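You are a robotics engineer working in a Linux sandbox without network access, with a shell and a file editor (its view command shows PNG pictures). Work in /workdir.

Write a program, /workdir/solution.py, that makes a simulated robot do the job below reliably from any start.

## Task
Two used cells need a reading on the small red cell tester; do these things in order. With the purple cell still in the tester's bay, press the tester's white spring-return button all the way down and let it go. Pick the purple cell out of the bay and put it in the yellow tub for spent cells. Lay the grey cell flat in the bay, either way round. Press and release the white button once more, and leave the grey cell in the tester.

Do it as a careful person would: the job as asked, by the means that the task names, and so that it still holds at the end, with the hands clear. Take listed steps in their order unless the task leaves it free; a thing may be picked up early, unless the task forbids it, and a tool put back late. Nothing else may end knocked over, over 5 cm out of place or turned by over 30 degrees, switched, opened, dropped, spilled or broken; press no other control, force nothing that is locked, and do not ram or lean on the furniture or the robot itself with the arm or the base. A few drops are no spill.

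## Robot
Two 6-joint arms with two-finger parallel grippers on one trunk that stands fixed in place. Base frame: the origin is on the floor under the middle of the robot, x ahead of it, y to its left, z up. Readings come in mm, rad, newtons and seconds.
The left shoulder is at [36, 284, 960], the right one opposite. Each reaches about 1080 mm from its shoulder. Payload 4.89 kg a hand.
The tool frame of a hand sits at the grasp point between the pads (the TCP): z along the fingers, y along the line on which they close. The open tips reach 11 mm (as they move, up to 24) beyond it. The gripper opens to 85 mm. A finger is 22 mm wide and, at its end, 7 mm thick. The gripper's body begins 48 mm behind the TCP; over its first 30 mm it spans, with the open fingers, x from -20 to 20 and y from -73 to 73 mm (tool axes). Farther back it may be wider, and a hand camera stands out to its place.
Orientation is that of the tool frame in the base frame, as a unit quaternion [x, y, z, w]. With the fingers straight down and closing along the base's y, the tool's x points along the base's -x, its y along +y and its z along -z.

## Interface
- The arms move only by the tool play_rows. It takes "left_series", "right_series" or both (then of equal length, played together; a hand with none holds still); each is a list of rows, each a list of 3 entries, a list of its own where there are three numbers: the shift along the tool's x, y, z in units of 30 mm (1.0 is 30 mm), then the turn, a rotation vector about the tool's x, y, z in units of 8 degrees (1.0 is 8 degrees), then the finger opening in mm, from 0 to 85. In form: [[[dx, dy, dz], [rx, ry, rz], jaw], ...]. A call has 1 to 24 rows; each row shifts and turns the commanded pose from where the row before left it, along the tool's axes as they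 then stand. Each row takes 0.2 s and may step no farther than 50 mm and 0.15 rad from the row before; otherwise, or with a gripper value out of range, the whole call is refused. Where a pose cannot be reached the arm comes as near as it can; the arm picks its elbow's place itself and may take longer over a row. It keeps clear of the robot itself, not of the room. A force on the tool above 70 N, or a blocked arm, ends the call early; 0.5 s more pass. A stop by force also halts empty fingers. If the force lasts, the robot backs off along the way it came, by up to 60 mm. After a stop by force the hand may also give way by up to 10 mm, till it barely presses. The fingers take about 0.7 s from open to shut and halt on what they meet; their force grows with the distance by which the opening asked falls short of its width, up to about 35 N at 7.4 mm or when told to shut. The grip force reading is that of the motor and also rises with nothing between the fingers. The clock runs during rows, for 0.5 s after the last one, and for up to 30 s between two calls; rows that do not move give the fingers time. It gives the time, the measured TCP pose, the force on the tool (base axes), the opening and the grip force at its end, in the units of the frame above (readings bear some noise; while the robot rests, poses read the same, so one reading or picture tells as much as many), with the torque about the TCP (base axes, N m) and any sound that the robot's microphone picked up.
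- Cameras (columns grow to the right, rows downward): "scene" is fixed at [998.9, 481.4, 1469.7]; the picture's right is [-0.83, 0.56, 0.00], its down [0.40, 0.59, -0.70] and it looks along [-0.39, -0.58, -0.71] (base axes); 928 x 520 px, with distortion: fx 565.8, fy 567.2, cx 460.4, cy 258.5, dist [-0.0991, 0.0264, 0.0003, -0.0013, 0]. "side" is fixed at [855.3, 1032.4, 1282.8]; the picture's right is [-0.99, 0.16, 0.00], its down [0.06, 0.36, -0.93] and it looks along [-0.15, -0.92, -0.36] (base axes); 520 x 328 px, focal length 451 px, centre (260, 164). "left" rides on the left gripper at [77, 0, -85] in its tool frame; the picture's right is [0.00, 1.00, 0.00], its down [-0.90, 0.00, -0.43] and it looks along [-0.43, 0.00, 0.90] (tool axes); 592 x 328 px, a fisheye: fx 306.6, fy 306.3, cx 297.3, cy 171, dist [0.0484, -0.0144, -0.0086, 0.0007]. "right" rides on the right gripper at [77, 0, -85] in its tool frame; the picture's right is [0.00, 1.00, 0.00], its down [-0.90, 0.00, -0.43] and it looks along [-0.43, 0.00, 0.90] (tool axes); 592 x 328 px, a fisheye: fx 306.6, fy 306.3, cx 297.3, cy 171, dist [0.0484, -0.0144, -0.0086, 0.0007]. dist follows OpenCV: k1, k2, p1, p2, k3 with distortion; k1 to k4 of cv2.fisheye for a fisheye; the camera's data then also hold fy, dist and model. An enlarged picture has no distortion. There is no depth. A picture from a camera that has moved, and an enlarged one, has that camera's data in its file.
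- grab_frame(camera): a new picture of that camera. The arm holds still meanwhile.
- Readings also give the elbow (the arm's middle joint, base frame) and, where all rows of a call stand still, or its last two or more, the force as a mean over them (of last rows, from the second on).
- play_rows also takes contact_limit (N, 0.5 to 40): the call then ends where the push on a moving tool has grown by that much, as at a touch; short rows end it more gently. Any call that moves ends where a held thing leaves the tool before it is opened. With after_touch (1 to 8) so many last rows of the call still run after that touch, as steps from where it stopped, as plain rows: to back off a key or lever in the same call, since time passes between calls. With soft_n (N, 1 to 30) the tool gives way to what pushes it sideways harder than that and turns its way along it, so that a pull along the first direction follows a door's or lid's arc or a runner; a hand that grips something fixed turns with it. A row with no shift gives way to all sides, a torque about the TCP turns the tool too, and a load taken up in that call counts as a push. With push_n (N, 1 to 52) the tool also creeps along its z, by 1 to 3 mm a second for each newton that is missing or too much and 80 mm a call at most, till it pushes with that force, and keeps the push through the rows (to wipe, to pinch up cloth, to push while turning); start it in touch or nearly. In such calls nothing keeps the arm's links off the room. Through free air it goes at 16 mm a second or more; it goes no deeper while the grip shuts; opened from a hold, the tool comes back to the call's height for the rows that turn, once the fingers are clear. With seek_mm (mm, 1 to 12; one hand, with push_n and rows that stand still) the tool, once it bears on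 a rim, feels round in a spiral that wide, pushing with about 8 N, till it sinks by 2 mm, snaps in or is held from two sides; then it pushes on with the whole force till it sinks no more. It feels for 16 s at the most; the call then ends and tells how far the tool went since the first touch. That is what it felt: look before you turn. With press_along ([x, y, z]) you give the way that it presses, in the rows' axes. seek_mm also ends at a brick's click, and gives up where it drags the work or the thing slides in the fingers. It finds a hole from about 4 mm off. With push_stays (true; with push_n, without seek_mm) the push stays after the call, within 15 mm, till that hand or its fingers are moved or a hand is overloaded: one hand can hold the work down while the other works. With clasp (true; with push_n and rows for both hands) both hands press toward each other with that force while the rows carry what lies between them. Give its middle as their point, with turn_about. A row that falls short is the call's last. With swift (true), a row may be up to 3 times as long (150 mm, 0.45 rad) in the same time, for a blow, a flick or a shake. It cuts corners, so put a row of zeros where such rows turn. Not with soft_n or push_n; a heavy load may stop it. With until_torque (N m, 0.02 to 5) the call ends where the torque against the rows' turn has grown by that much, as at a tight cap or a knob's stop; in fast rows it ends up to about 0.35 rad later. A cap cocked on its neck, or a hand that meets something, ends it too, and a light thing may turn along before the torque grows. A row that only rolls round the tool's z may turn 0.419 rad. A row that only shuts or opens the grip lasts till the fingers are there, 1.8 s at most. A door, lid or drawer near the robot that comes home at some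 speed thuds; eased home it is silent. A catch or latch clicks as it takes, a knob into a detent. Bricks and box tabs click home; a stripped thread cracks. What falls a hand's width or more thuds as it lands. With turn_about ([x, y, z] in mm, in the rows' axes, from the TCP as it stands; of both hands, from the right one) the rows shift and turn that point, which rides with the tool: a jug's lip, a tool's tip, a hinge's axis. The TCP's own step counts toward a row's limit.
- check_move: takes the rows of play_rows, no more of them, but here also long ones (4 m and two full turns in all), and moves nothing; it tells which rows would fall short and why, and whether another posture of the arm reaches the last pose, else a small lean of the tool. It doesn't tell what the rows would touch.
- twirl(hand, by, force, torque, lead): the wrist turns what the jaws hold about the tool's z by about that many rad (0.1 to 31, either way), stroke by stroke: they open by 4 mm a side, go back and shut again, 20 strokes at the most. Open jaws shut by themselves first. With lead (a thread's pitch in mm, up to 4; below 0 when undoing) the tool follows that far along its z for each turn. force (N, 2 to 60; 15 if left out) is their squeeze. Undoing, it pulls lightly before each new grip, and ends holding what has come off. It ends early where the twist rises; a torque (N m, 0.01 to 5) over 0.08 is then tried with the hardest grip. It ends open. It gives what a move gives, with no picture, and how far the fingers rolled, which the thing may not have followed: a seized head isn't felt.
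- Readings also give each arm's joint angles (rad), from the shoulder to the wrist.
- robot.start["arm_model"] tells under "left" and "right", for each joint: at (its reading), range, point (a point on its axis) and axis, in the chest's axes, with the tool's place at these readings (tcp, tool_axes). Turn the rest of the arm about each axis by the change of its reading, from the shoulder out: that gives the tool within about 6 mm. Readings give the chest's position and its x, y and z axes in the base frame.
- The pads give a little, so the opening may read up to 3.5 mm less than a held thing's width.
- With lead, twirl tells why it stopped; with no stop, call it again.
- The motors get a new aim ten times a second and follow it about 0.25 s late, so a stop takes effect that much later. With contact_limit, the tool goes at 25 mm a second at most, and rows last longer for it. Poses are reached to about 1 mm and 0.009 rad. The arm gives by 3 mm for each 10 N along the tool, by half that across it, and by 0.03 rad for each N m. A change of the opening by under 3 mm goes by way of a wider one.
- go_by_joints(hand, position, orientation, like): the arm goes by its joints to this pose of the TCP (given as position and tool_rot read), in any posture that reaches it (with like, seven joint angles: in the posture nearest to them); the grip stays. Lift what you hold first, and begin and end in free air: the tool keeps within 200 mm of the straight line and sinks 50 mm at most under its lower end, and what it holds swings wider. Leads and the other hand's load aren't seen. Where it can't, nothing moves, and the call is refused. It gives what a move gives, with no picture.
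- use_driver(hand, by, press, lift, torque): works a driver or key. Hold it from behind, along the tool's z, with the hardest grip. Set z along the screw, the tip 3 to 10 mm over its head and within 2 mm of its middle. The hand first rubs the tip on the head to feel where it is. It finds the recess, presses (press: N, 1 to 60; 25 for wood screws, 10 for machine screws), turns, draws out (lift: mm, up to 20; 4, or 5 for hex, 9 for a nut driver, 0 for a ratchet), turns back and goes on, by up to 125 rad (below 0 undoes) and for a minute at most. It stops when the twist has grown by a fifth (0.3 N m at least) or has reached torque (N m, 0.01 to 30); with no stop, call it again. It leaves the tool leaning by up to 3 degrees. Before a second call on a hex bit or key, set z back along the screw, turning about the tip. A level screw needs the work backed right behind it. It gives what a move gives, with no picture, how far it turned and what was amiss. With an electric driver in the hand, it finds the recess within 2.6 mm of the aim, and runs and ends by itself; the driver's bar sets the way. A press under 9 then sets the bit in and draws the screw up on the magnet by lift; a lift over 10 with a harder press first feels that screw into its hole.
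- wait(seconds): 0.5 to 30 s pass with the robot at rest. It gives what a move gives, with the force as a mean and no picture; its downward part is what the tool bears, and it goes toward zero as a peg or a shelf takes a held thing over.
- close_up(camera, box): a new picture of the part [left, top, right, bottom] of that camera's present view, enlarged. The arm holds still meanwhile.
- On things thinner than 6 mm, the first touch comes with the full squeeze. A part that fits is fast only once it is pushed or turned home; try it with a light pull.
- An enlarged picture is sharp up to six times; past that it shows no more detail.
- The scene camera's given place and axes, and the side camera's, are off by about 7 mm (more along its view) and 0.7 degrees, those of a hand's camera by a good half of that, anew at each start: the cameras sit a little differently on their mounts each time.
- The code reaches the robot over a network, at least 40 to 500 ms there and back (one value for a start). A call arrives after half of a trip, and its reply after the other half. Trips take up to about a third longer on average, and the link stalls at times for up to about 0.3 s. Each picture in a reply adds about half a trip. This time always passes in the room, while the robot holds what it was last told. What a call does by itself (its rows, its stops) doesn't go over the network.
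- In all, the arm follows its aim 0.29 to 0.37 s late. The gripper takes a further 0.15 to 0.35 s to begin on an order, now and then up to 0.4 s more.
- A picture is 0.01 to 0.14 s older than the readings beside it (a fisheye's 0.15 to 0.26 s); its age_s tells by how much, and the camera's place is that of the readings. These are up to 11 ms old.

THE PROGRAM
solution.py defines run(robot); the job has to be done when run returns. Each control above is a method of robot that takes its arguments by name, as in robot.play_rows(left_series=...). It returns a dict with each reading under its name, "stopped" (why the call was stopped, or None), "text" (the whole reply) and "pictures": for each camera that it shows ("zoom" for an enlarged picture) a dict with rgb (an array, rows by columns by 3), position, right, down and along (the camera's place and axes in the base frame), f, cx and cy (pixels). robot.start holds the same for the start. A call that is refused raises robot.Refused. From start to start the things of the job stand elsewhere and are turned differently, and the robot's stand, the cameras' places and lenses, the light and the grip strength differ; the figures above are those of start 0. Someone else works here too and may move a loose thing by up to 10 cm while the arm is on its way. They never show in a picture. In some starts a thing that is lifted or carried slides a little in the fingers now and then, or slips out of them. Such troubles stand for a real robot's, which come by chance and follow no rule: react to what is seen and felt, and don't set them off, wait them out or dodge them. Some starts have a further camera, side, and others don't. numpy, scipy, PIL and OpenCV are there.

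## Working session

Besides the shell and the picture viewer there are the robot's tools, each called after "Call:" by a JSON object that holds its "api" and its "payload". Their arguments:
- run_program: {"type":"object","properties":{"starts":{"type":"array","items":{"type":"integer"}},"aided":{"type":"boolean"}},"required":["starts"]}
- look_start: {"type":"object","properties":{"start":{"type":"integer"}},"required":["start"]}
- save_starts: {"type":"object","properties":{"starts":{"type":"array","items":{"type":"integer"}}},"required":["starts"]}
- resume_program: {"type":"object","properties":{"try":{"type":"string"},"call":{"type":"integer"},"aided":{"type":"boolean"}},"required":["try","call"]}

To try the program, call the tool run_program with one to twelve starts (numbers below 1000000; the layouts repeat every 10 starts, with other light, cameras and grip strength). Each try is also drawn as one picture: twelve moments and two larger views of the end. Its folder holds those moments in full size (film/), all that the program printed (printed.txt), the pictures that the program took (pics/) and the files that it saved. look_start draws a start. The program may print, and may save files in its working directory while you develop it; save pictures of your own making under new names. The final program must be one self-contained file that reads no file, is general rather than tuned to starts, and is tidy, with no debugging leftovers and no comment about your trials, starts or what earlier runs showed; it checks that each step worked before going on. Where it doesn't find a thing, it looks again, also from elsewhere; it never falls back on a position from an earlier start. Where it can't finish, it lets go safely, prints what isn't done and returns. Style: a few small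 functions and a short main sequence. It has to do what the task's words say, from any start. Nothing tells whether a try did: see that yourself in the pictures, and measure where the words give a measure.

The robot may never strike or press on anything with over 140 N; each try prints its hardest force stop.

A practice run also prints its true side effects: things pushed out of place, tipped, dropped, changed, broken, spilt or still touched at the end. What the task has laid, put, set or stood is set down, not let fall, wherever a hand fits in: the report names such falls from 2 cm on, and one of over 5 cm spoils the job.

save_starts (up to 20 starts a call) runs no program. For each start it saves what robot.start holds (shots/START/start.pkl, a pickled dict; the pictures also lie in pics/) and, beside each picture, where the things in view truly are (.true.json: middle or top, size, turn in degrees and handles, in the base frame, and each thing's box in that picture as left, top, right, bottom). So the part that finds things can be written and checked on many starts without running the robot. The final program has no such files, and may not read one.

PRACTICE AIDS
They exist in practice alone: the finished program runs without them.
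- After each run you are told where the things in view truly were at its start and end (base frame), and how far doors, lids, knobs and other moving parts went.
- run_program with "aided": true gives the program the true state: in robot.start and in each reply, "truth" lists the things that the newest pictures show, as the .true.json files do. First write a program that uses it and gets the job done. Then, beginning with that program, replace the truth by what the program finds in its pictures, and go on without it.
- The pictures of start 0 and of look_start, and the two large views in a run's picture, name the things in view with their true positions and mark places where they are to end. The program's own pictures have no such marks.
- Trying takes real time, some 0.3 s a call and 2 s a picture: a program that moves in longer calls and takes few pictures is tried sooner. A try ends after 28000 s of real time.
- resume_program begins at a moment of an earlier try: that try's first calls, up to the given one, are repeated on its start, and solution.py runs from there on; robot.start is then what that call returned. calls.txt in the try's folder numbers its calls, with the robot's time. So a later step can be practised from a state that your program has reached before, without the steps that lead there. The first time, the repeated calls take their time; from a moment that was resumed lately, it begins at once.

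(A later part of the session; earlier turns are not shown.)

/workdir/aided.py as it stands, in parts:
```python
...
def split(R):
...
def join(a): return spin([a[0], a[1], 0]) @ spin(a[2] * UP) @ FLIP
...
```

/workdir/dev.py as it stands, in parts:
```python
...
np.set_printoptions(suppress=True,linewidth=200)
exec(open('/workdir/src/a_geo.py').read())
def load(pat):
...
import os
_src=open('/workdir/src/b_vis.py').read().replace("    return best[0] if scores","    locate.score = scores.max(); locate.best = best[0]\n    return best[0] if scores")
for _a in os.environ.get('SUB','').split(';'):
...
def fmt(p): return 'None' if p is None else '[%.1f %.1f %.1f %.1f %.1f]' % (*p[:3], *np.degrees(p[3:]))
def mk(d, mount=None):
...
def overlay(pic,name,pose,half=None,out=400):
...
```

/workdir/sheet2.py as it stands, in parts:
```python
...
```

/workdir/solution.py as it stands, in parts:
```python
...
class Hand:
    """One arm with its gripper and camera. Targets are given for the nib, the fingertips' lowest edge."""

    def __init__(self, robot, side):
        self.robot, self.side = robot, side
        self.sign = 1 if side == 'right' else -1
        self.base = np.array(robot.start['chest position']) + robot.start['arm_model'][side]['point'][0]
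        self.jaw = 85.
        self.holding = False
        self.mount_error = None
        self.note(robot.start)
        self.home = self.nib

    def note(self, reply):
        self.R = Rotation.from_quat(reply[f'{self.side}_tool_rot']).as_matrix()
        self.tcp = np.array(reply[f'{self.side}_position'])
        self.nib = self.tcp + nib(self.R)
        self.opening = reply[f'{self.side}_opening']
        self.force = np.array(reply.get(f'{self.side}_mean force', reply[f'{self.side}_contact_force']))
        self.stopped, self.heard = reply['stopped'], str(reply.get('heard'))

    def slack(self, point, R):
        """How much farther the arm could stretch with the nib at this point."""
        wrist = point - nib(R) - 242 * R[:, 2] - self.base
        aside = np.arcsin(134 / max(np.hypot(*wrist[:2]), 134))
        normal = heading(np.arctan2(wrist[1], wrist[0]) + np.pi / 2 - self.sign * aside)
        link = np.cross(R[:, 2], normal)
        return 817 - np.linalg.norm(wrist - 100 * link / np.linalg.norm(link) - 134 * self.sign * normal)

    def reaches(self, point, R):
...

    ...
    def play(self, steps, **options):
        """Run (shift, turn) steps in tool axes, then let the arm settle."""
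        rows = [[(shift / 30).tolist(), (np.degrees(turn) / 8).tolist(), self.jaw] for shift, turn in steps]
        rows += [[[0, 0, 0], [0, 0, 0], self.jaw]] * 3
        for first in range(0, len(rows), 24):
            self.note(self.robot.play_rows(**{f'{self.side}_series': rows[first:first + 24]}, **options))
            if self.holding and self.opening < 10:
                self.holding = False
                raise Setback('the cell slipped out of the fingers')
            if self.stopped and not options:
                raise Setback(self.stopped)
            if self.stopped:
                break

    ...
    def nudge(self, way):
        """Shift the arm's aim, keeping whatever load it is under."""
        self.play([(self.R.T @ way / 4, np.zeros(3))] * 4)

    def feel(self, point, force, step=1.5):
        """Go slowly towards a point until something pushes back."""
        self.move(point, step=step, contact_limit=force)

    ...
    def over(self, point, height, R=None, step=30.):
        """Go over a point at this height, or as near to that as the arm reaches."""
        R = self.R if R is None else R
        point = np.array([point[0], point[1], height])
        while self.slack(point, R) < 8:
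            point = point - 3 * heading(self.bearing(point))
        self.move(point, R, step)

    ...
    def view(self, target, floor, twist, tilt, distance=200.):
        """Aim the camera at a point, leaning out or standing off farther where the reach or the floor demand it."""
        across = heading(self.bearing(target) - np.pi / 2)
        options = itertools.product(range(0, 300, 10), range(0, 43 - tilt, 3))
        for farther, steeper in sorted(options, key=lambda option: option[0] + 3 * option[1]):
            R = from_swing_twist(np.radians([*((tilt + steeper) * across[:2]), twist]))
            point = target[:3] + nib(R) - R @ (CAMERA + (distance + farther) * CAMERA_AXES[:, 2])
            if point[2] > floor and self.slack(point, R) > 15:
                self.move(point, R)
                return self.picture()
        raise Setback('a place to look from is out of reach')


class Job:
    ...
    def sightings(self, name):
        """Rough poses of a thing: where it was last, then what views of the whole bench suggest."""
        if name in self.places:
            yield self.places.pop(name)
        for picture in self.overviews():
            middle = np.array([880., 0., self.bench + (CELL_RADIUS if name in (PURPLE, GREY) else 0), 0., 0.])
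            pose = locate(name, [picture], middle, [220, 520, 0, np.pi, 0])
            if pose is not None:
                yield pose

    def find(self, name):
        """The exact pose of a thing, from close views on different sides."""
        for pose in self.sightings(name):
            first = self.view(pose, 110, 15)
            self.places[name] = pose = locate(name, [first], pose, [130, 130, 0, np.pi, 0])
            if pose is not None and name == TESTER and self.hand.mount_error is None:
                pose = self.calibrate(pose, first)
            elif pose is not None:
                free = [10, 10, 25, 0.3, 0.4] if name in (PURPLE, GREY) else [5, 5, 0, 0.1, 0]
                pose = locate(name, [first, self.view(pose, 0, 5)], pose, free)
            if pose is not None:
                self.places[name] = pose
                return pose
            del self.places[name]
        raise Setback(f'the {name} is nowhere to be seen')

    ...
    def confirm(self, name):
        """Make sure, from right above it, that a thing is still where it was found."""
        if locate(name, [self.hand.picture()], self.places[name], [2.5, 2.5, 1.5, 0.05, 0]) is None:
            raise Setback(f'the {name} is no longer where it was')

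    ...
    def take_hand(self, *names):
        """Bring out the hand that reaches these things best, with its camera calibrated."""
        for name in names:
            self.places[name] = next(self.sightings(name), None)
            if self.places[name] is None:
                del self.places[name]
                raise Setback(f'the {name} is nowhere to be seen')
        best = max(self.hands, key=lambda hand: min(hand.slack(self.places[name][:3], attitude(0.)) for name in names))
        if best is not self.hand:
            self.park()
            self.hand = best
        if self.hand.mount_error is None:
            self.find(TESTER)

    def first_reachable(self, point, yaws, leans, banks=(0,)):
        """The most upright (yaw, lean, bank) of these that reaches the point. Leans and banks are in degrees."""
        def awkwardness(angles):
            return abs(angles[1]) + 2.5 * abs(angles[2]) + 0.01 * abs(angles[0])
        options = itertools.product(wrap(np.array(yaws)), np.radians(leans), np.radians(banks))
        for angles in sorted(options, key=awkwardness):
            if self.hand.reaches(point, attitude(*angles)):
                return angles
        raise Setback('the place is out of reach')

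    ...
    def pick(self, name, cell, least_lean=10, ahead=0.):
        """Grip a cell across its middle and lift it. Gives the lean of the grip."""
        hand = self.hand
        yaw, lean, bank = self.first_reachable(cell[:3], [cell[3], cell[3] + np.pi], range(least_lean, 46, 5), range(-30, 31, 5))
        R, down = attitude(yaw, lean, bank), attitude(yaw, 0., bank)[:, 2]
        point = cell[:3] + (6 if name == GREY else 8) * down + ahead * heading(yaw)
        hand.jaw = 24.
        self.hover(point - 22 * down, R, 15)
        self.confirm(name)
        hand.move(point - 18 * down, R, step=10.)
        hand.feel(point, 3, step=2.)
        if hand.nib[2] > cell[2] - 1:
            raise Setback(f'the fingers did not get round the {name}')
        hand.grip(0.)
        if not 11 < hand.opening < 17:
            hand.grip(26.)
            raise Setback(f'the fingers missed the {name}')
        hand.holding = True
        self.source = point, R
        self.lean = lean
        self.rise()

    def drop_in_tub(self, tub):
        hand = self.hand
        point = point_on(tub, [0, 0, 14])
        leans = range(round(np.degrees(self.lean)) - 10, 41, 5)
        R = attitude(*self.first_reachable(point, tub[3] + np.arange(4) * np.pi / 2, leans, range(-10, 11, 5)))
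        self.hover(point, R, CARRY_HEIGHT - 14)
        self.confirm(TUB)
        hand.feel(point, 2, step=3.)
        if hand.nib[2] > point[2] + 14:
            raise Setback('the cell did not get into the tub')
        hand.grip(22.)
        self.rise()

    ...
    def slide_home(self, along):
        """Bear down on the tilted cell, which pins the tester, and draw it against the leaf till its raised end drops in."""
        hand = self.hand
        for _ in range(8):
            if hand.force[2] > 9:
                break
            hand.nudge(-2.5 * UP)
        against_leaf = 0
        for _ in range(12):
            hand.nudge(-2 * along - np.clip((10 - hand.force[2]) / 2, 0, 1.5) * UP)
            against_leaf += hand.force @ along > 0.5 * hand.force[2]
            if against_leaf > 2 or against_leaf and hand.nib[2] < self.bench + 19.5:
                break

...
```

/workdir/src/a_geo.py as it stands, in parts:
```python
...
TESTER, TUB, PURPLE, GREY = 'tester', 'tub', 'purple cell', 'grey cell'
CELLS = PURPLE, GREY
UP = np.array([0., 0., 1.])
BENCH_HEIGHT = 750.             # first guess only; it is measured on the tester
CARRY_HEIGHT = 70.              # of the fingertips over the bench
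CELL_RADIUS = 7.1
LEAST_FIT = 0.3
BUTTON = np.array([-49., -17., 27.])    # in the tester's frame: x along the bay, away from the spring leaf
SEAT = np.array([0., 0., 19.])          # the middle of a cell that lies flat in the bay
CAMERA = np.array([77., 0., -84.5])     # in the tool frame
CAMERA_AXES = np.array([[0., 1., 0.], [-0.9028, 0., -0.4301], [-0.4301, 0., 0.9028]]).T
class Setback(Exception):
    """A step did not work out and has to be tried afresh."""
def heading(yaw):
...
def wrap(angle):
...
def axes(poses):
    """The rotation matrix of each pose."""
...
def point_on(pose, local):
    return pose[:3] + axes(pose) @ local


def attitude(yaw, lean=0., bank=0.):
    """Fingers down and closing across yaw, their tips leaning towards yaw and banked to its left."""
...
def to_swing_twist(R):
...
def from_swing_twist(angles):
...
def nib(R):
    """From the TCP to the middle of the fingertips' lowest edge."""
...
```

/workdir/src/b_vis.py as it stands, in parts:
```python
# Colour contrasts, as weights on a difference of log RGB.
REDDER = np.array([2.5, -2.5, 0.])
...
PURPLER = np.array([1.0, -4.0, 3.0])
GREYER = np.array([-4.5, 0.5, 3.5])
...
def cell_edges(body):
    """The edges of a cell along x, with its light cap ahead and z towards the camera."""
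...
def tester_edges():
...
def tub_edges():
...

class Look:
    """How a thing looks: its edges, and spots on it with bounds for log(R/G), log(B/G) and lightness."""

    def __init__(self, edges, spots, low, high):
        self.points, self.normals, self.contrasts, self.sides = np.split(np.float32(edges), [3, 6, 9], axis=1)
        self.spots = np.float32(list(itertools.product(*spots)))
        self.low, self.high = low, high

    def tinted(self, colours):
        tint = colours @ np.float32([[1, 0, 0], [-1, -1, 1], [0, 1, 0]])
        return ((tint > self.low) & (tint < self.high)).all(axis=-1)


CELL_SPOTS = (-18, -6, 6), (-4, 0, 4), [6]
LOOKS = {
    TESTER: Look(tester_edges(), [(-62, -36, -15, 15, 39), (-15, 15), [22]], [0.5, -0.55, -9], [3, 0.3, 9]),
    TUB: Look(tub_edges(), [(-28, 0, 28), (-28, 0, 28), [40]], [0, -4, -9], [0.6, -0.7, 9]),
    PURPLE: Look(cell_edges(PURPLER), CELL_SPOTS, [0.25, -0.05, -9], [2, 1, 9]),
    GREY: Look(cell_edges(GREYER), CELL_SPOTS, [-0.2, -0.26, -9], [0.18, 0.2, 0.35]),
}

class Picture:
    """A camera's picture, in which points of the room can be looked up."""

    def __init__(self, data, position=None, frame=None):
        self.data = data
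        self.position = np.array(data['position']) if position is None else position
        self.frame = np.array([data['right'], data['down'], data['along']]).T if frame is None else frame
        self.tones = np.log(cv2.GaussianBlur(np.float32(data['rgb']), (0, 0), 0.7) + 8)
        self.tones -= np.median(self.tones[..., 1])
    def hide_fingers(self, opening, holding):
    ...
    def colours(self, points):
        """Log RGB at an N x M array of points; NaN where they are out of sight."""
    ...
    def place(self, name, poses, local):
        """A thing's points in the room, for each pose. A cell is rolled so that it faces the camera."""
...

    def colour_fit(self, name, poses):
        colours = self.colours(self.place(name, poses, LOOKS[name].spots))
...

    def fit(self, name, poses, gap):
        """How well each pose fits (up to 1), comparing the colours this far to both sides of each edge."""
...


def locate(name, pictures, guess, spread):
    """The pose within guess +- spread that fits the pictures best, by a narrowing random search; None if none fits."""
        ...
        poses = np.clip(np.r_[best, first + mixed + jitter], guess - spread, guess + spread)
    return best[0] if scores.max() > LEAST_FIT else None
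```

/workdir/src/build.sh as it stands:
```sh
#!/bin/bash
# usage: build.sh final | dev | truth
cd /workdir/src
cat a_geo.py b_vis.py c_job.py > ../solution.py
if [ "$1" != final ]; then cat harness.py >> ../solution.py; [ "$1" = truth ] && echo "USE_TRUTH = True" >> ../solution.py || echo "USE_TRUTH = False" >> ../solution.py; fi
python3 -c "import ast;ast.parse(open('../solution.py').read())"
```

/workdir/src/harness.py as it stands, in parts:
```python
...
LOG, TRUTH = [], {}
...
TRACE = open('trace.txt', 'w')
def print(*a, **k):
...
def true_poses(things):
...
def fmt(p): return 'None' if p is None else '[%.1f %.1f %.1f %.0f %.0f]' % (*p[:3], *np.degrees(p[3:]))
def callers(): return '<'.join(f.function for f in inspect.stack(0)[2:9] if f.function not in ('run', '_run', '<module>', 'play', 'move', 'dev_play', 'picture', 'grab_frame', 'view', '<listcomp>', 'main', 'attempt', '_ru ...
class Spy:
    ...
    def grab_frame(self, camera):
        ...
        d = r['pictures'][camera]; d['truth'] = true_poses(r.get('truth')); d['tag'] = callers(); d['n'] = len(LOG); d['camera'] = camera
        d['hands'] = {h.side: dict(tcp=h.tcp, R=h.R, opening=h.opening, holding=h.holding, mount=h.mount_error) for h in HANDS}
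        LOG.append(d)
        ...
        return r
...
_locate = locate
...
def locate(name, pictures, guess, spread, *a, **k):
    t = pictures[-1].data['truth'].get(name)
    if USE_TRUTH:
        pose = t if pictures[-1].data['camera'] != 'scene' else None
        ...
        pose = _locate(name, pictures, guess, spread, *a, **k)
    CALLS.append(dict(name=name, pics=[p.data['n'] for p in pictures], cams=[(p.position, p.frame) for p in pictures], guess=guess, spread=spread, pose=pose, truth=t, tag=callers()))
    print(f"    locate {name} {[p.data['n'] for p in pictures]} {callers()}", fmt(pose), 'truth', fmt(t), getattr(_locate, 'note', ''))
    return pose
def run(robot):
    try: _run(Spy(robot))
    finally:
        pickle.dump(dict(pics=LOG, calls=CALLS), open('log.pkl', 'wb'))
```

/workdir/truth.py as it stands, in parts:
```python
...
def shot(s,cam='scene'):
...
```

View /workdir/pics/a.png

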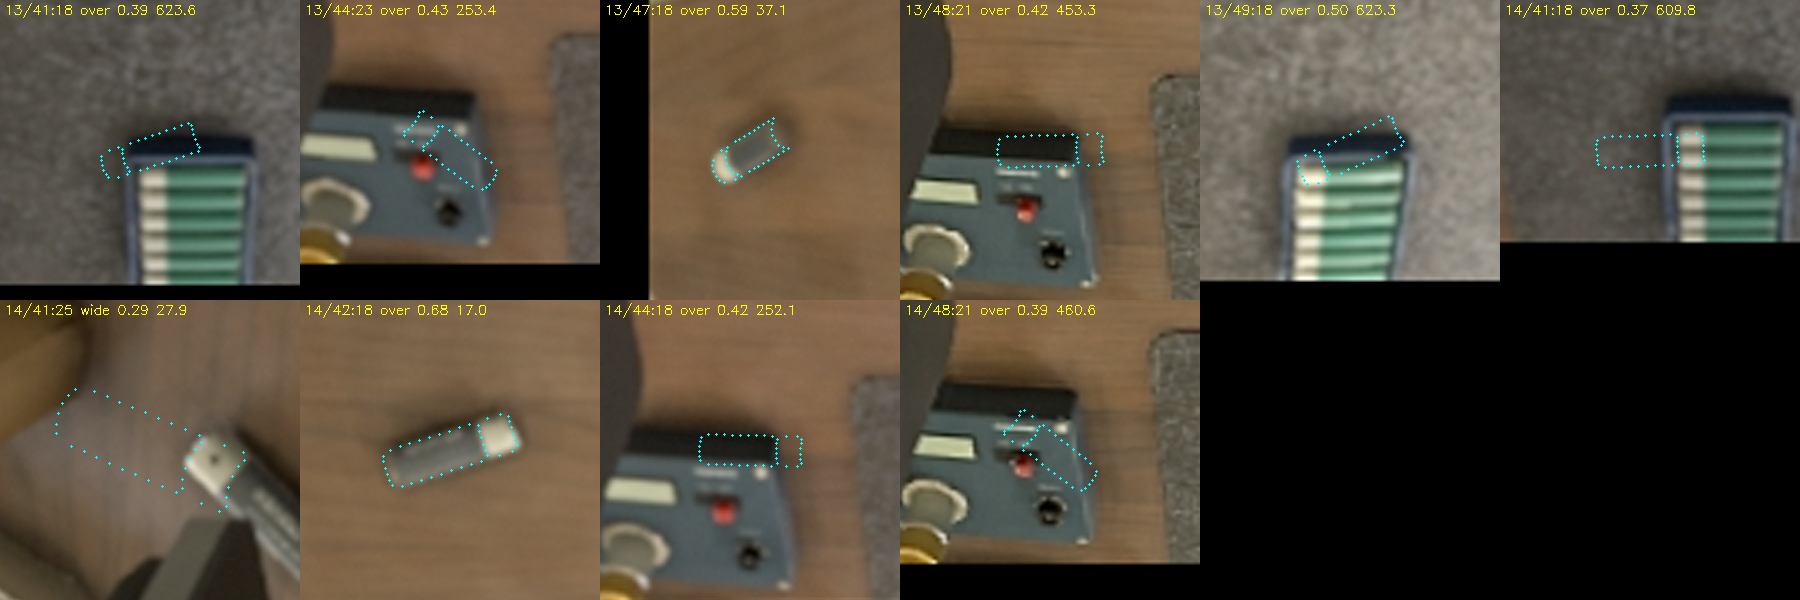

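```bash
cd /workdir; python3 - <<'E'
p='/workdir/src/b_vis.py';s=open(p).read()
a=s.index('class Look:');b=s.index('class Picture:')
s=s[:a]+'''class Look:
    """How a thing looks: its edges, and patches of a known colour, each a grid of x, y and z values."""

    def __init__(self, edges, *patches):
        self.points, self.normals, self.contrasts, self.sides = np.split(np.float32(edges), [3, 6, 9], axis=1)
        self.patches = [(np.float32(list(itertools.product(*grid))), colour) for grid, colour in patches]


CELL_BODY = (-18, -6, 6), (-4, 0, 4), [6]
CELL_CAP = (16, 21), (-3, 0, 3), [6]
LOOKS = {
    TESTER: Look(tester_edges(), ([(-62, -36, -15, 15, 39), (-15, 15), [22]], RED), ([[-49], (-17, 0, 9, 18), [25]], WHITE)),
    TUB: Look(tub_edges(), ([(-28, 0, 28), (-28, 0, 28), [40]], YELLOW)),
    PURPLE: Look(cell_edges(PURPLER), (CELL_BODY, VIOLET), (CELL_CAP, WHITE)),
    GREY: Look(cell_edges(GREYER), (CELL_BODY, SLATE), (CELL_CAP, WHITE)),
}


'''+s[b:]
s=s.replace("# Colour contrasts","""# Colours, as lower and upper bounds on log(R/G), log(B/G) and the lightness against the whole picture's.
RED = [0.5, -0.55, -9], [3, 0.3, 9]
YELLOW = [0, -4, -9], [0.6, -0.7, 9]
VIOLET = [0.25, -0.05, -9], [2, 1, 9]
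SLATE = [-0.12, -0.26, -9], [0.18, 0.1, 0.35]
WHITE = [-0.2, -0.4, 0], [0.25, 0.1, 9]
# Colour contrasts""")
a=s.index('    def colour_fit');b=s.index('    def fit(')
s=s[:a]+'''    def share(self, points, colour):
        """The share of each row of points that has this colour."""
        tints = self.colours(points) @ np.float32([[1, 0, 0], [-1, -1, 1], [0, 1, 0]])
        seen = np.maximum(np.isfinite(tints[..., 0]).sum(axis=1), tints.shape[1] / 2)
        return ((tints > colour[0]) & (tints < colour[1])).all(axis=2).sum(axis=1) / seen

    def colour_fit(self, name, poses):
        return np.prod([np.clip(1.5 * self.share(self.place(name, poses, grid), colour), 0.1, 1)
                        for grid, colour in LOOKS[name].patches], axis=0)

'''+s[b:]
open(p,'w').write(s)
E
cat > absent.py <<'E'
# whole-view searches on many pictures: true hits and best false hits
from truth import *
from multiprocessing import Pool
def one(job):
    tag,d=job;p=mk(d);out=[]
    for name in NAMES_:
        cell=name in CELLS
        g=np.array([880,0,750+20*cell,0,0.]);sp=[220,520,13*cell,np.pi,0]
        t=d['truth'].get(name);t0=time.time()
        locate(name,[p],g,sp);b=locate.best
        ok=t is not None and np.linalg.norm(np.cross(b[:3]-t[:3],(t[:3]-p.position)/np.linalg.norm(t[:3]-p.position)))<25
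        out.append(dict(tag=tag,name=name,ok=ok,score=locate.score,best=b,truth=t,time=time.time()-t0,im=overlay(p,name,b,out=200),imt=overlay(p,name,t,out=200) if t is not None else None))
    return out
NAMES_=[n for n in (TESTER,TUB,PURPLE,GREY) if n.split()[0] in sys.argv]
if __name__=='__main__':
    if 'scene' in sys.argv: J=[(s,shot(s)) for s in range(40)]
    else: J=[((r,d['n']),d) for r,L in load(sys.argv[1]) for d in L['pics'][1::3] if d['camera']!='scene']
    R=sum(Pool(2).map(one,J,1),[]);pickle.dump(R,open('absent.pkl','wb'))
    for n in NAMES_:
        print(n,'t %.1f'%np.mean([r['time'] for r in R if r['name']==n]))
        for ok in(True,False): print('  ',ok,np.sort([r['score'] for r in R if r['name']==n and r['ok']==ok]).round(2))
E
export OMP_NUM_THREADS=1; time python3 absent.py scene tester tub purple grey
```

```text
tester t 2.8
   True [0.66 0.69 0.69 0.69 0.69 0.7  0.7  0.7  0.7  0.71 0.71 0.72 0.72 0.73 0.73 0.73 0.73 0.74 0.74 0.74 0.74 0.74 0.75 0.75 0.75 0.75 0.75 0.76 0.76 0.76 0.76 0.77 0.77 0.77 0.78 0.78 0.78 0.78 0.79
 0.8 ]
   False []
tub t 1.6
   True [0.59 0.64 0.66 0.67 0.67 0.67 0.69 0.71 0.72 0.73 0.73 0.73 0.73 0.74 0.74 0.74 0.74 0.75 0.75 0.75 0.76 0.76 0.77 0.77 0.77 0.78 0.78 0.78 0.78 0.79 0.79 0.79 0.79 0.8  0.8  0.8  0.81 0.81 0.83
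 0.83]
   False []
purple cell t 2.7
   True [0.55 0.57 0.57 0.6  0.6  0.6  0.61 0.66 0.66 0.66 0.66 0.67 0.67 0.67 0.67 0.68 0.68 0.69 0.69 0.69 0.69 0.7  0.7  0.7  0.7  0.7  0.71 0.71 0.71 0.72 0.72 0.72 0.73 0.73 0.73 0.73 0.73 0.74 0.74
 0.75]
   False []
grey cell t 2.6
   True [0.65 0.72 0.75 0.75 0.76 0.76 0.76 0.76 0.77 0.77 0.77 0.77 0.78 0.78 0.79 0.79 0.79 0.79 0.79 0.79 0.79 0.8  0.8  0.8  0.8  0.8  0.8  0.81 0.81 0.81 0.81 0.82 0.82 0.82 0.83 0.85]
   False [0.34 0.38 0.47 0.82]
real	3m18.615s
user	6m21.981s
sys	0m3.393s
```

```bash
cd /workdir; python3 - <<'E'
from dev import *
from sheet2 import grid
R=pickle.load(open('absent.pkl','rb'))
Q=[r for r in R if not r['ok']]
for r in Q: print(r['tag'],fmt(r['best']),fmt(r['truth']))
grid([r['im'] for r in Q]+[r['imt'] if r['imt'] is not None else r['im']*0 for r in Q],cols=4,w=260,labels=['%s %.2f'%(r['tag'],r['score']) for r in Q]*2)
E
```

```text
15 [1014.0 -272.2 775.8 -28.7 0.0] [996.0 -306.0 757.0 -29.0 0.0]
18 [1089.9 125.9 774.4 139.7 0.0] [832.0 -253.0 757.0 138.0 0.0]
25 [1083.0 111.6 775.5 -65.9 0.0] [996.0 -306.0 757.0 -29.0 0.0]
28 [1096.1 518.6 770.9 -90.1 0.0] [832.0 -253.0 757.0 138.0 0.0]
```

View /workdir/pics/a.png

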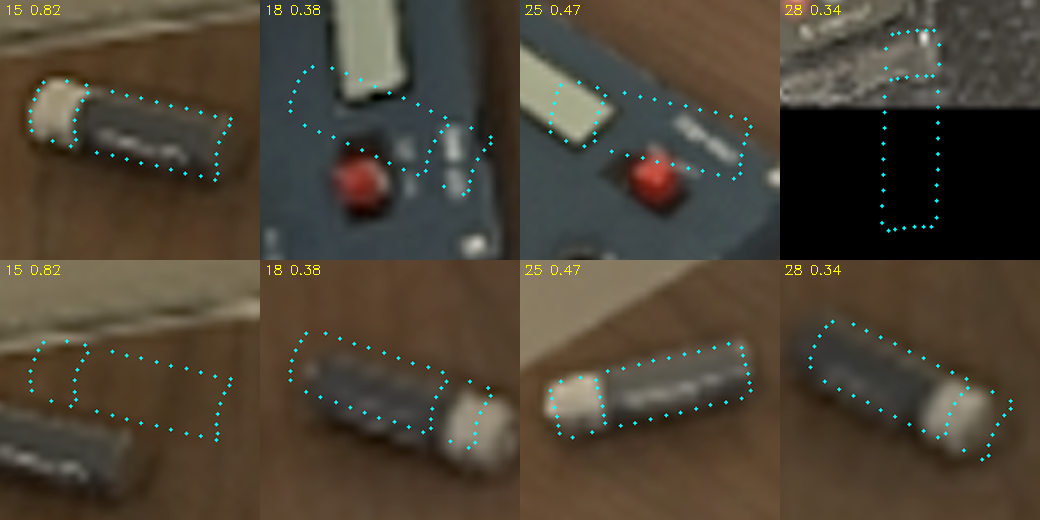

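```bash
cd /workdir; python3 - <<'E'
p='/workdir/src/b_vis.py';s=open(p).read()
s=s.replace("# Colour contrasts","WARM = [0.15, -4, -9], [3, -0.12, 9]\n# Colour contrasts")
s=s.replace("CELL_CAP = ","CELL_FLANKS = (-15, 5), (-14, 14), [0]\nCELL_CAP = ")
s=s.replace("(CELL_BODY, SLATE), (CELL_CAP, WHITE))","(CELL_BODY, SLATE), (CELL_CAP, WHITE), (CELL_FLANKS, WARM))")
open(p,'w').write(s)
E
export OMP_NUM_THREADS=1; time python3 absent.py scene grey; time python3 absent.py '013*' grey purple
```

```text
grey cell t 3.5
   True [0.65 0.72 0.75 0.75 0.76 0.76 0.76 0.76 0.77 0.77 0.77 0.77 0.78 0.78 0.78 0.78 0.79 0.79 0.79 0.79 0.79 0.79 0.8  0.8  0.8  0.8  0.8  0.8  0.81 0.81 0.81 0.81 0.81 0.81 0.82 0.82 0.82 0.83 0.85]
   False [0.82]
purple cell t 2.8
   True [0.04 0.26 0.32 0.32 0.34 0.38 0.43 0.45 0.54 0.55 0.55 0.55 0.56 0.56 0.57 0.58 0.58 0.58 0.58 0.59 0.59 0.59 0.61 0.61 0.61 0.62 0.62 0.63 0.63 0.63 0.64 0.64 0.64 0.64 0.65 0.66 0.66 0.67 0.68
 0.68 0.68 0.68 0.7  0.7  0.71 0.71 0.72 0.72 0.72 0.74 0.76 0.77]
   False [0.03 0.03 0.03 0.03 0.03 0.03 0.04 0.04 0.04 0.04 0.04 0.04 0.04 0.04 0.04 0.04 0.04 0.04 0.04 0.04 0.04 0.04 0.04 0.04 0.04 0.04 0.04 0.04 0.04 0.04 0.04 0.05 0.05 0.05 0.05 0.05 0.05 0.05 0.05
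 0.05 0.05 0.06 0.07 0.08 0.09 0.09 0.09 0.12 0.13]
grey cell t 3.8
   True [0.32 0.37 0.57 0.59 0.6  0.61 0.62 0.64 0.64 0.64 0.64 0.69 0.71 0.71 0.71 0.71 0.74 0.75 0.77 0.78 0.78 0.78 0.79 0.79 0.79 0.8  0.8  0.8  0.81 0.84]
   False [0.1  0.11 0.13 0.16 0.17 0.17 0.17 0.18 0.18 0.18 0.18 0.19 0.19 0.19 0.19 0.19 0.19 0.19 0.19 0.2  0.2  0.2  0.2  0.2  0.2  0.21 0.21 0.22 0.23 0.23 0.24 0.24 0.24 0.24 0.25 0.25 0.25 0.25 0.25
 0.25 0.26 0.26 0.26 0.26 0.27 0.28 0.28 0.28 0.29 0.29 0.29 0.3  0.31 0.31 0.31 0.32 0.32 0.32 0.33 0.33 0.33 0.34 0.34 0.35 0.36 0.36 0.38 0.39 0.4  0.44 0.49]
real	1m11.752s
user	2m17.134s
sys	0m0.687s

real	5m36.536s
user	10m52.936s
sys	0m2.065s
```

```bash
cd /workdir; python3 - <<'E'
from dev import *
from sheet2 import grid
R=pickle.load(open('absent.pkl','rb'))
Q=sorted([r for r in R if not r['ok'] and r['score']>0.35],key=lambda r:-r['score'])+[r for r in R if r['ok'] and r['score']<0.5]
grid([r['im'] for r in Q],cols=8,w=230,labels=['%s:%s %s %.2f'%(r['tag'][0][-2:],r['tag'][1],r['name'][0]+str(int(r['ok'])),r['score']) for r in Q])
E
```

```text
(no output)
```

View /workdir/pics/a.png

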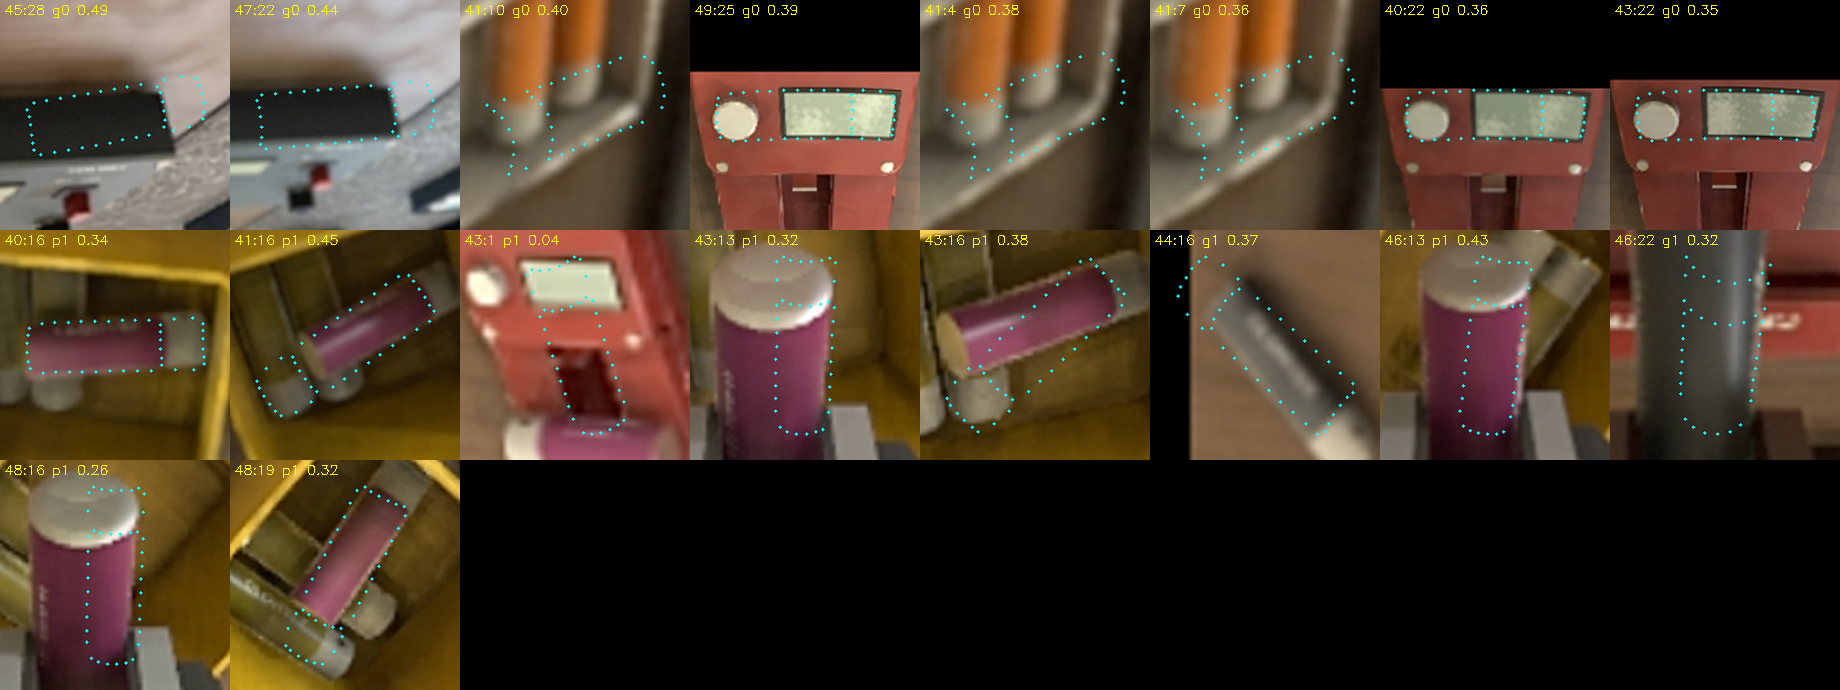

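```bash
cd /workdir; cp src/c_job.py src/c_job_old.txt; cat > src/c_job.py <<'E'
class Hand:
    """One arm with its gripper and camera. Targets are given for the nib, the fingertips' lowest edge."""

    def __init__(self, robot, side):
        self.robot, self.side = robot, side
        self.sign = 1 if side == 'right' else -1
        self.shoulder = np.array(robot.start['chest position']) + robot.start['arm_model'][side]['point'][0]
        self.jaw = 85.
        self.load = None            # the pose of the held cell
        self.mount = None           # the camera's measured place on the tool
        self.note(robot.start)
        self.home = self.nib

    @property
    def holding(self):
        return self.load is not None

    def note(self, reply):
        self.R = Rotation.from_quat(reply[f'{self.side}_tool_rot']).as_matrix()
        self.tcp = np.array(reply[f'{self.side}_position'])
        self.nib = self.tcp + nib(self.R)
        self.opening = reply[f'{self.side}_opening']
        self.force = np.array(reply.get(f'{self.side}_mean force', reply[f'{self.side}_contact_force']))
        self.stopped, self.heard = reply['stopped'], str(reply.get('heard'))
        if self.holding:
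            self.load[:2] = self.nib[:2]
            if self.opening < 10:
                self.load = None
                raise Setback('the cell slipped out of the fingers')

    def slack(self, point, R):
        """How much farther the arm could stretch with the nib at this point."""
        wrist = point - nib(R) - 242 * R[:, 2] - self.shoulder
        aside = np.arcsin(134 / max(np.hypot(*wrist[:2]), 134))
        normal = heading(np.arctan2(wrist[1], wrist[0]) + np.pi / 2 - self.sign * aside)
        link = np.cross(R[:, 2], normal)
        return 817 - np.linalg.norm(wrist - 100 * link / np.linalg.norm(link) - 134 * self.sign * normal)

    def bearing(self, point):
        return np.arctan2(point[1] - self.shoulder[1], point[0] - self.shoulder[0])

    def posture(self, point, yaws, least_lean, most_bank=0):
        """The most upright (yaw, lean, bank) in which the arm reaches a point. The limits are in degrees."""
        leans, banks = np.arange(min(least_lean, 45), 46, 2), np.arange(-most_bank, most_bank + 1, 5)
        options = itertools.product(wrap(np.array(yaws)), np.radians(leans), np.radians(banks))
        for angles in sorted(options, key=lambda angles: np.abs(angles) @ [0.01, 1, 2.5]):
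            R = attitude(*angles)
            if abs(to_swing_twist(R)[2]) < 2.45 and min(self.slack(point + h * UP, R) for h in (0, 35)) > 12:
                return angles
        raise Setback('the place is out of reach')

    def play(self, steps, **options):
        """Run (shift, turn) steps in tool axes, then let the arm settle."""
        rows = [[(shift / 30).tolist(), (np.degrees(turn) / 8).tolist(), self.jaw] for shift, turn in steps]
        rows += [[[0, 0, 0], [0, 0, 0], self.jaw]] * 3
        for first in range(0, len(rows), 24):
            self.note(self.robot.play_rows(**{f'{self.side}_series': rows[first:first + 24]}, **options))
            if self.stopped and not options:
                raise Setback(self.stopped)
            if self.stopped:
                break

    def move(self, point, R=None, step=30., **options):
        start, end = to_swing_twist(self.R), to_swing_twist(self.R if R is None else R)
        way = point - nib(from_swing_twist(end)) - self.tcp
        count = int(max(np.linalg.norm(way) / step, np.linalg.norm(end - start) / min(0.12, step / 50))) + 1
        turns = [from_swing_twist(angles) for angles in np.linspace(start, end, count + 1)]
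        self.play([(A.T @ way / count, Rotation.from_matrix(A.T @ B).as_rotvec())
                   for A, B in zip(turns, turns[1:])], **options)

    def over(self, point, height, R, step=30.):
        """Go over a point at this height, or as near to that as the arm reaches."""
        point = np.array([point[0], point[1], height])
        while self.slack(point, R) < 8:
            point = point - 3 * heading(self.bearing(point))
        self.move(point, R, step)

    def nudge(self, way):
        """Shift the arm's aim, keeping whatever load it is under."""
        self.play([(self.R.T @ way / 4, np.zeros(3))] * 4)

    def feel(self, point, force, step=1.5):
        """Go slowly towards a point until something pushes back."""
        self.move(point, step=step, contact_limit=force)

    def grip(self, jaw):
        self.jaw, self.load = jaw, None
        self.play([])

    def picture(self):
        data = self.robot.grab_frame(camera=self.side)['pictures'][self.side]
        picture = Picture(data, self.tcp + self.R @ (CAMERA if self.mount is None else self.mount), self.R @ CAMERA_AXES)
        picture.hide_fingers(self.opening, self.holding)
        return picture

    def view(self, target, floor, twist, tilt, distance):
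        """Aim the camera at a point, leaning out or standing off farther where the reach or the floor demand it."""
        self.jaw = 0. if self.holding else 85.
        across = heading(self.bearing(target) - np.pi / 2)
        sight = CAMERA_AXES @ [0, -0.25 * self.holding, 1]      # past a held cell
        options = itertools.product(range(0, 300, 10), range(0, 43 - tilt, 3))
        for farther, steeper in sorted(options, key=lambda option: option[0] + 3 * option[1]):
            R = from_swing_twist(np.radians([*((tilt + steeper) * across[:2]), twist * self.sign]))
            point = target + nib(R) - R @ (CAMERA + (distance + farther) * sight)
            if point[2] > floor and self.slack(point, R) > 15:
                self.move(point, R)
                return self.picture()
        raise Setback('a place to look from is out of reach')


class Job:
    def __init__(self, robot):
        self.robot = robot
        self.hands = [Hand(robot, 'left'), Hand(robot, 'right')]
        self.hand = self.hands[0]
        self.bench, self.bench_felt = BENCH_HEIGHT, False
        self.pictures = []          # the close views of the thing found last
        self.source = None          # the nib's place and attitude at the last pick
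        scene = Picture(robot.start['pictures']['scene'])
        self.places = {name: self.search(name, scene, *WHOLE_BENCH) for name in LOOKS}

    # Finding things

    def search(self, name, picture, middle, extent):
        cell = name in CELLS
        guess = np.array([middle[0], middle[1], self.bench + 20 * cell, 0, 0])
        return locate(name, [picture], guess, [*extent, 13 * cell, np.pi, 0.3 * cell])

    def view(self, place, twist, tilt, distance=200.):
        target = np.array([place[0], place[1], self.bench + 20])
        return self.hand.view(target, self.bench + CARRY_HEIGHT, twist, tilt, distance)

    def overviews(self):
        yield Picture(self.robot.grab_frame(camera='scene')['pictures']['scene'])
        for x, y, twist in ((880, 250, 0), (880, -50, 0), (950, 100, 90), (850, 350, -90)):
            yield self.view([x, -y * self.hand.sign], twist, 0, 360.)

    def sightings(self, name):
        """Rough poses of a thing: where it was last, then what views of the whole bench suggest."""
        if self.places[name] is not None:
            yield self.places[name]
        for picture in self.overviews():
            pose = self.search(name, picture, *WHOLE_BENCH)
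            if pose is not None:
                self.places[name] = pose
                yield pose
        raise Setback(f'the {name} is nowhere to be seen')

    def find(self, name):
        """The exact pose of a thing, from close views on three sides."""
        for guess in self.sightings(name):
            first = self.view(guess, *CLOSE_VIEWS[0])
            pose = self.search(name, first, guess, (130, 130))
            if pose is None:
                continue
            self.pictures = [first] if np.linalg.norm(pose[:2] - guess[:2]) < 30 else []
            self.pictures += [self.view(pose, *angles) for angles in CLOSE_VIEWS[len(self.pictures):]]
            if self.hand.mount is None:
                pose = self.calibrate(pose)
            else:
                free = [20, 20, 25, 0.4, 0.6] if name in CELLS else [8, 8, 0, 0.15, 0]
                pose = locate(name, self.pictures, pose, free, GOOD_FIT)
            if pose is not None:
                self.places[name] = pose
                return pose

    def calibrate(self, tester):
        """Find the camera's true place on the tool: all views must show the tester at one place, on the bench."""
        poses = [locate(TESTER, [picture], tester, [25, 25, 25, 0.1, 0], GOOD_FIT) for picture in self.pictures]
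        if any(pose is None for pose in poses):
            return None
        rows = [np.diag([1, 1, 0.3]) @ picture.frame.T @ np.c_[np.eye(3), -picture.frame @ CAMERA_AXES.T, pose[:3]]
                for picture, pose in zip(self.pictures, poses)]
        rows = np.vstack([*rows, 30 * self.bench_felt * np.r_[UP, 0, 0, 0, self.bench]])
        solution = np.linalg.lstsq(rows[:, :6], rows[:, 6], rcond=None)[0]
        if np.abs(rows[:, :6] @ solution - rows[:, 6]).max() > 2:
            return None
        self.bench, self.hand.mount = solution[2], CAMERA + solution[3:]
        for picture in self.pictures:
            picture.position += picture.frame @ CAMERA_AXES.T @ solution[3:]
        return np.r_[solution[:3], poses[1][3:]]

    def confirm(self, name):
        """Make sure, from right above it, that a thing is still where it was found."""
        if locate(name, [self.hand.picture()], self.places[name], [2.5, 2.5, 1.5, 0.05, 0]) is None:
            raise Setback(f'the {name} is no longer where it was')

    def offset_in_bay(self, name):
        """Find the tester, and tell how far this cell's pose is from a seated cell's; None if it is not there."""
        tester = self.find(TESTER)
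        seat = np.r_[point_on(tester, SEAT), tester[3:]]
        cell = locate(name, self.pictures, seat + [0, 0, 4, 0, 0], [15, 10, 8, np.pi, 0.3])
        return None if cell is None else cell - seat

    def grey_lies_flat(self):
        offset = self.offset_in_bay(GREY)
        return offset is not None and np.linalg.norm(offset[:3]) < 3 and np.abs(np.sin(offset[3:])).max() < 0.07

    def purple_is_in_tub(self):
        tub = self.find(TUB)
        inside = point_on(tub, np.array(list(itertools.product(range(-32, 33, 2), range(-32, 33, 2), [20]))))
        return not self.hand.holding and max(picture.share(inside[None], PLUM)[0] for picture in self.pictures) > 0.03

    # Moving

    def rise(self):
        if self.hand.nib[2] < self.bench + CARRY_HEIGHT - 5:
            self.hand.over(self.hand.nib, self.bench + CARRY_HEIGHT, self.hand.R, step=10.)

    def hover(self, point, R, gap):
        self.hand.over(point, self.bench + CARRY_HEIGHT, R)
        self.hand.move(point + gap * UP, R, step=10.)

    def put_back(self):
        """Set a held cell down where it was picked up."""
        if self.hand.holding:
            point, R = self.source
            self.hover(point, R, 25)
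            self.hand.feel(np.r_[point[:2], self.bench], 2)
            self.hand.grip(24.)
            self.rise()

    def park(self):
        self.put_back()
        self.hand.jaw = 85.
        self.hand.move(self.hand.home, attitude(0.))

    def take_hand(self, *names):
        """Bring out the hand that reaches these things best, with its camera calibrated."""
        places = [next(self.sightings(name))[:3] for name in names]
        best = max(self.hands, key=lambda hand: min(hand.slack(place, attitude(0.)) for place in places)
                   + 25 * (hand is self.hand))
        if best is not self.hand:
            self.park()
            self.hand = best
        if self.hand.mount is None:
            self.find(TESTER)

    def poke(self, spot, force):
        """Press on a spot of the tester with the shut fingertips."""
        hand, tester = self.hand, self.places[TESTER]
        point = point_on(tester, spot)
        R = attitude(*hand.posture(point, [tester[3], hand.bearing(point)], 10))
        hand.jaw = 0.
        self.hover(point, R, 35)
        self.confirm(TESTER)
        hand.move(point + 9 * UP, R, step=10.)
        hand.feel(point - 10 * UP, force, step=1.2)

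    def pick(self, name, least_lean, ahead, depth):
        """Grip a cell this far ahead of its middle and below its axis, and lift it.
        Notes the lean (in degrees) at which it is level in the hand."""
        hand, cell = self.hand, self.find(name)
        yaw, lean, bank = hand.posture(cell[:3], [cell[3], cell[3] + np.pi], least_lean, 30)
        way = np.cos(yaw - cell[3])
        R, down = attitude(yaw, lean, bank), attitude(yaw, 0., bank)[:, 2]
        point = point_on(cell, [way * ahead, 0, 0]) + depth * down
        hand.jaw = 24.
        self.hover(point - 22 * down, R, 15)
        self.confirm(name)
        hand.move(point - 18 * down, R, step=10.)
        hand.feel(point, 3, step=2.)
        if hand.nib[2] > point[2] + depth - 1:
            raise Setback(f'the fingers did not get round the {name}')
        hand.grip(0.)
        if not 11 < hand.opening < 17:
            hand.grip(26.)
            raise Setback(f'the fingers missed the {name}')
        hand.load, self.source, self.level_lean = cell, (point, R), np.degrees(lean - way * cell[4])
        self.rise()

    def put_in_tub(self):
        hand, tub = self.hand, self.places[TUB]
        point = point_on(tub, [0, 0, 14])
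        R = attitude(*hand.posture(point, tub[3] + np.arange(4) * np.pi / 2, max(self.level_lean - 10, 10), 10))
        self.hover(point, R, CARRY_HEIGHT - 14)
        self.confirm(TUB)
        hand.feel(point, 2, step=3.)
        if hand.nib[2] > self.bench + 40:
            raise Setback('the cell did not get into the tub')
        hand.grip(22.)
        self.rise()

    def lay_in_bay(self):
        """Set the cell's near end into the bay, then slide it home and let go."""
        hand, tester = self.hand, self.places[TESTER]
        point = point_on(tester, SEAT + [16, 0, 5])
        R = attitude(*hand.posture(point, [tester[3]], max(self.level_lean + 17, 10), 10))
        self.hover(point, R, 20)
        self.confirm(TESTER)
        hand.feel(point - 4 * UP, 3)
        self.slide_home(heading(tester[3]))
        hand.grip(24.)
        self.rise()

    def slide_home(self, along):
        """Bear down on the tilted cell, which pins the tester, and draw it against the leaf till its raised end drops in."""
        hand = self.hand
        for _ in range(8):
            if hand.force[2] > 9:
                break
            hand.nudge(-2.5 * UP)
        against_leaf = 0
        for _ in range(12):
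            hand.nudge(-2 * along - np.clip((10 - hand.force[2]) / 2, 0, 1.5) * UP)
            against_leaf += hand.force @ along > 0.5 * hand.force[2]
            if against_leaf > 2 or against_leaf and hand.nib[2] < self.bench + 19.5:
                break

    # The steps of the job

    def take_reading(self, name):
        self.take_hand(TESTER)
        if self.offset_in_bay(name) is None:
            raise Setback(f'the {name} is not in the bay')
        self.poke(BUTTON, 6)
        if not self.hand.stopped or 'click' not in self.hand.heard:
            self.hand.mount = None
            raise Setback('the button did not click down to its stop')
        if not self.bench_felt:
            self.bench, self.bench_felt, self.hand.mount = self.hand.nib[2] - BUTTON_STOP, True, None

    def bin_purple(self):
        self.take_hand(PURPLE, TUB)
        if self.purple_is_in_tub():
            return
        if not self.hand.holding:
            self.pick(PURPLE, least_lean=25, ahead=-3, depth=8)
        self.put_in_tub()
        if not self.purple_is_in_tub():
            raise Setback('the purple cell is not in the tub')

    def load_grey(self):
        self.take_hand(TESTER, GREY)
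        if not self.grey_lies_flat():
            if not self.hand.holding:
                tester = self.places[TESTER]
                lean_at_bay = np.degrees(self.hand.posture(point_on(tester, SEAT + [16, 0, 5]), [tester[3]], 10, 10)[1])
                self.pick(GREY, least_lean=max(10, lean_at_bay - 17), ahead=10, depth=6)
            self.lay_in_bay()
        self.poke(SEAT + [10, 0, CELL_RADIUS], 12)
        self.rise()
        if not self.grey_lies_flat():
            raise Setback('the grey cell does not lie flat in the bay')

    def attempt(self, step):
        """Try a step till it has worked, now and then with a fresh grip. Tells whether it did."""
        for count in range(ATTEMPTS):
            try:
                self.rise()
                if count % 3 == 2:
                    self.put_back()
                step()
                self.rise()
                return True
            except (Setback, self.robot.Refused) as setback:
                print(f'Setback: {setback}')
        return False


def run(robot):
    job = Job(robot)
    steps = [('press the button with the purple cell in the bay', lambda: job.take_reading(PURPLE)),
             ('put the purple cell in the tub', job.bin_purple),
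             ('lay the grey cell in the bay', job.load_grey),
             ('press the button with the grey cell in the bay', lambda: job.take_reading(GREY))]
    while steps and job.attempt(steps[0][1]):
        steps.pop(0)
    job.attempt(job.park)
    print('Not done: ' + '; '.join(what for what, _ in steps) if steps else 'Done.')
E
python3 - <<'E'
p='/workdir/src/a_geo.py';s=open(p).read()
s=s.replace("LEAST_FIT = 0.3\n","""ATTEMPTS = 12                   # for each step
FAIR_FIT, GOOD_FIT = 0.33, 0.42
WHOLE_BENCH = (880, 0), (220, 520)                  # middle and half extent
CLOSE_VIEWS = (110, 15), (0, 5), (-110, 30)         # twist and tilt of the hand, in degrees
BUTTON_STOP = 24.3                      # of the fingertips over the bench, with the button all the way down
""")
s=s.replace("return pose[:3] + axes(pose) @ local","return pose[:3] + local @ axes(pose).T")
open(p,'w').write(s)
p='/workdir/src/b_vis.py';s=open(p).read()
s=s.replace("def locate(name, pictures, guess, spread):","def locate(name, pictures, guess, spread, least_fit=FAIR_FIT):").replace("> LEAST_FIT","> least_fit")
s=s.replace("SLATE = ","PLUM = [0.45, -0.35, -9], [2, 1, 9]        # violet in the tub's yellow light\nSLATE = ")
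open(p,'w').write(s)
p='/workdir/src/harness.py';s=open(p).read()
s=s.replace("mount=h.mount_error","mount=None if h.mount is None else h.mount - CAMERA")
s=s.replace("    t = pictures[-1].data['truth'].get(name)\n","    for p in pictures:\n        if 'n' not in p.data: p.data.update(truth=true_poses(START.get('truth')), tag='start', n=len(LOG), camera='scene'); LOG.append(p.data)\n    t = pictures[-1].data['truth'].get(name)\n")
s=s.replace("def run(robot):\n","def run(robot):\n    global START; START = robot.start\n")
s=s.replace("pose=pose, truth=t,","pose=None if pose is None else pose.copy(), score=_locate.score, best=_locate.best.copy(), truth=t,").replace("guess=guess,","guess=np.array(guess),").replace("cams=[(p.position, p.frame)","cams=[(p.position.copy(), p.frame)")
s=s.replace("getattr(_locate, 'note', '')","'%.2f' % _locate.score")
s+='''_share = Picture.share
def dev_share(self, points, colour):
    r = _share(self, points, colour)
    if colour is PLUM: builtins.print('    plum', self.data['n'], r.round(3), file=TRACE)
    return r
Picture.share = dev_share
'''
s=s.replace("'attempt',","'attempt', '<lambda>', 'search', '<dictcomp>',")
open(p,'w').write(s)
open('/workdir/src/build.sh','w').write('''#!/bin/bash
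# usage: build.sh final | dev
cd /workdir/src
cat a_geo.py b_vis.py c_job.py > ../solution.py
if [ "$1" != final ]; then
  sed -i 's/^    return best\\[0\\] if scores/    _locate.score, _locate.best = scores.max(), best[0]\\n&/' ../solution.py
  cat harness.py >> ../solution.py; echo "USE_TRUTH = False" >> ../solution.py
  [ -n "$2" ] && cat $2 >> ../solution.py
fi
python3 -c "import ast;ast.parse(open('../solution.py').read())"
''')
E
src/build.sh dev; wc -l solution.py; python3 -m pyflakes solution.py | head
```

```text
657 solution.py
python3.13: No module named pyflakes
```

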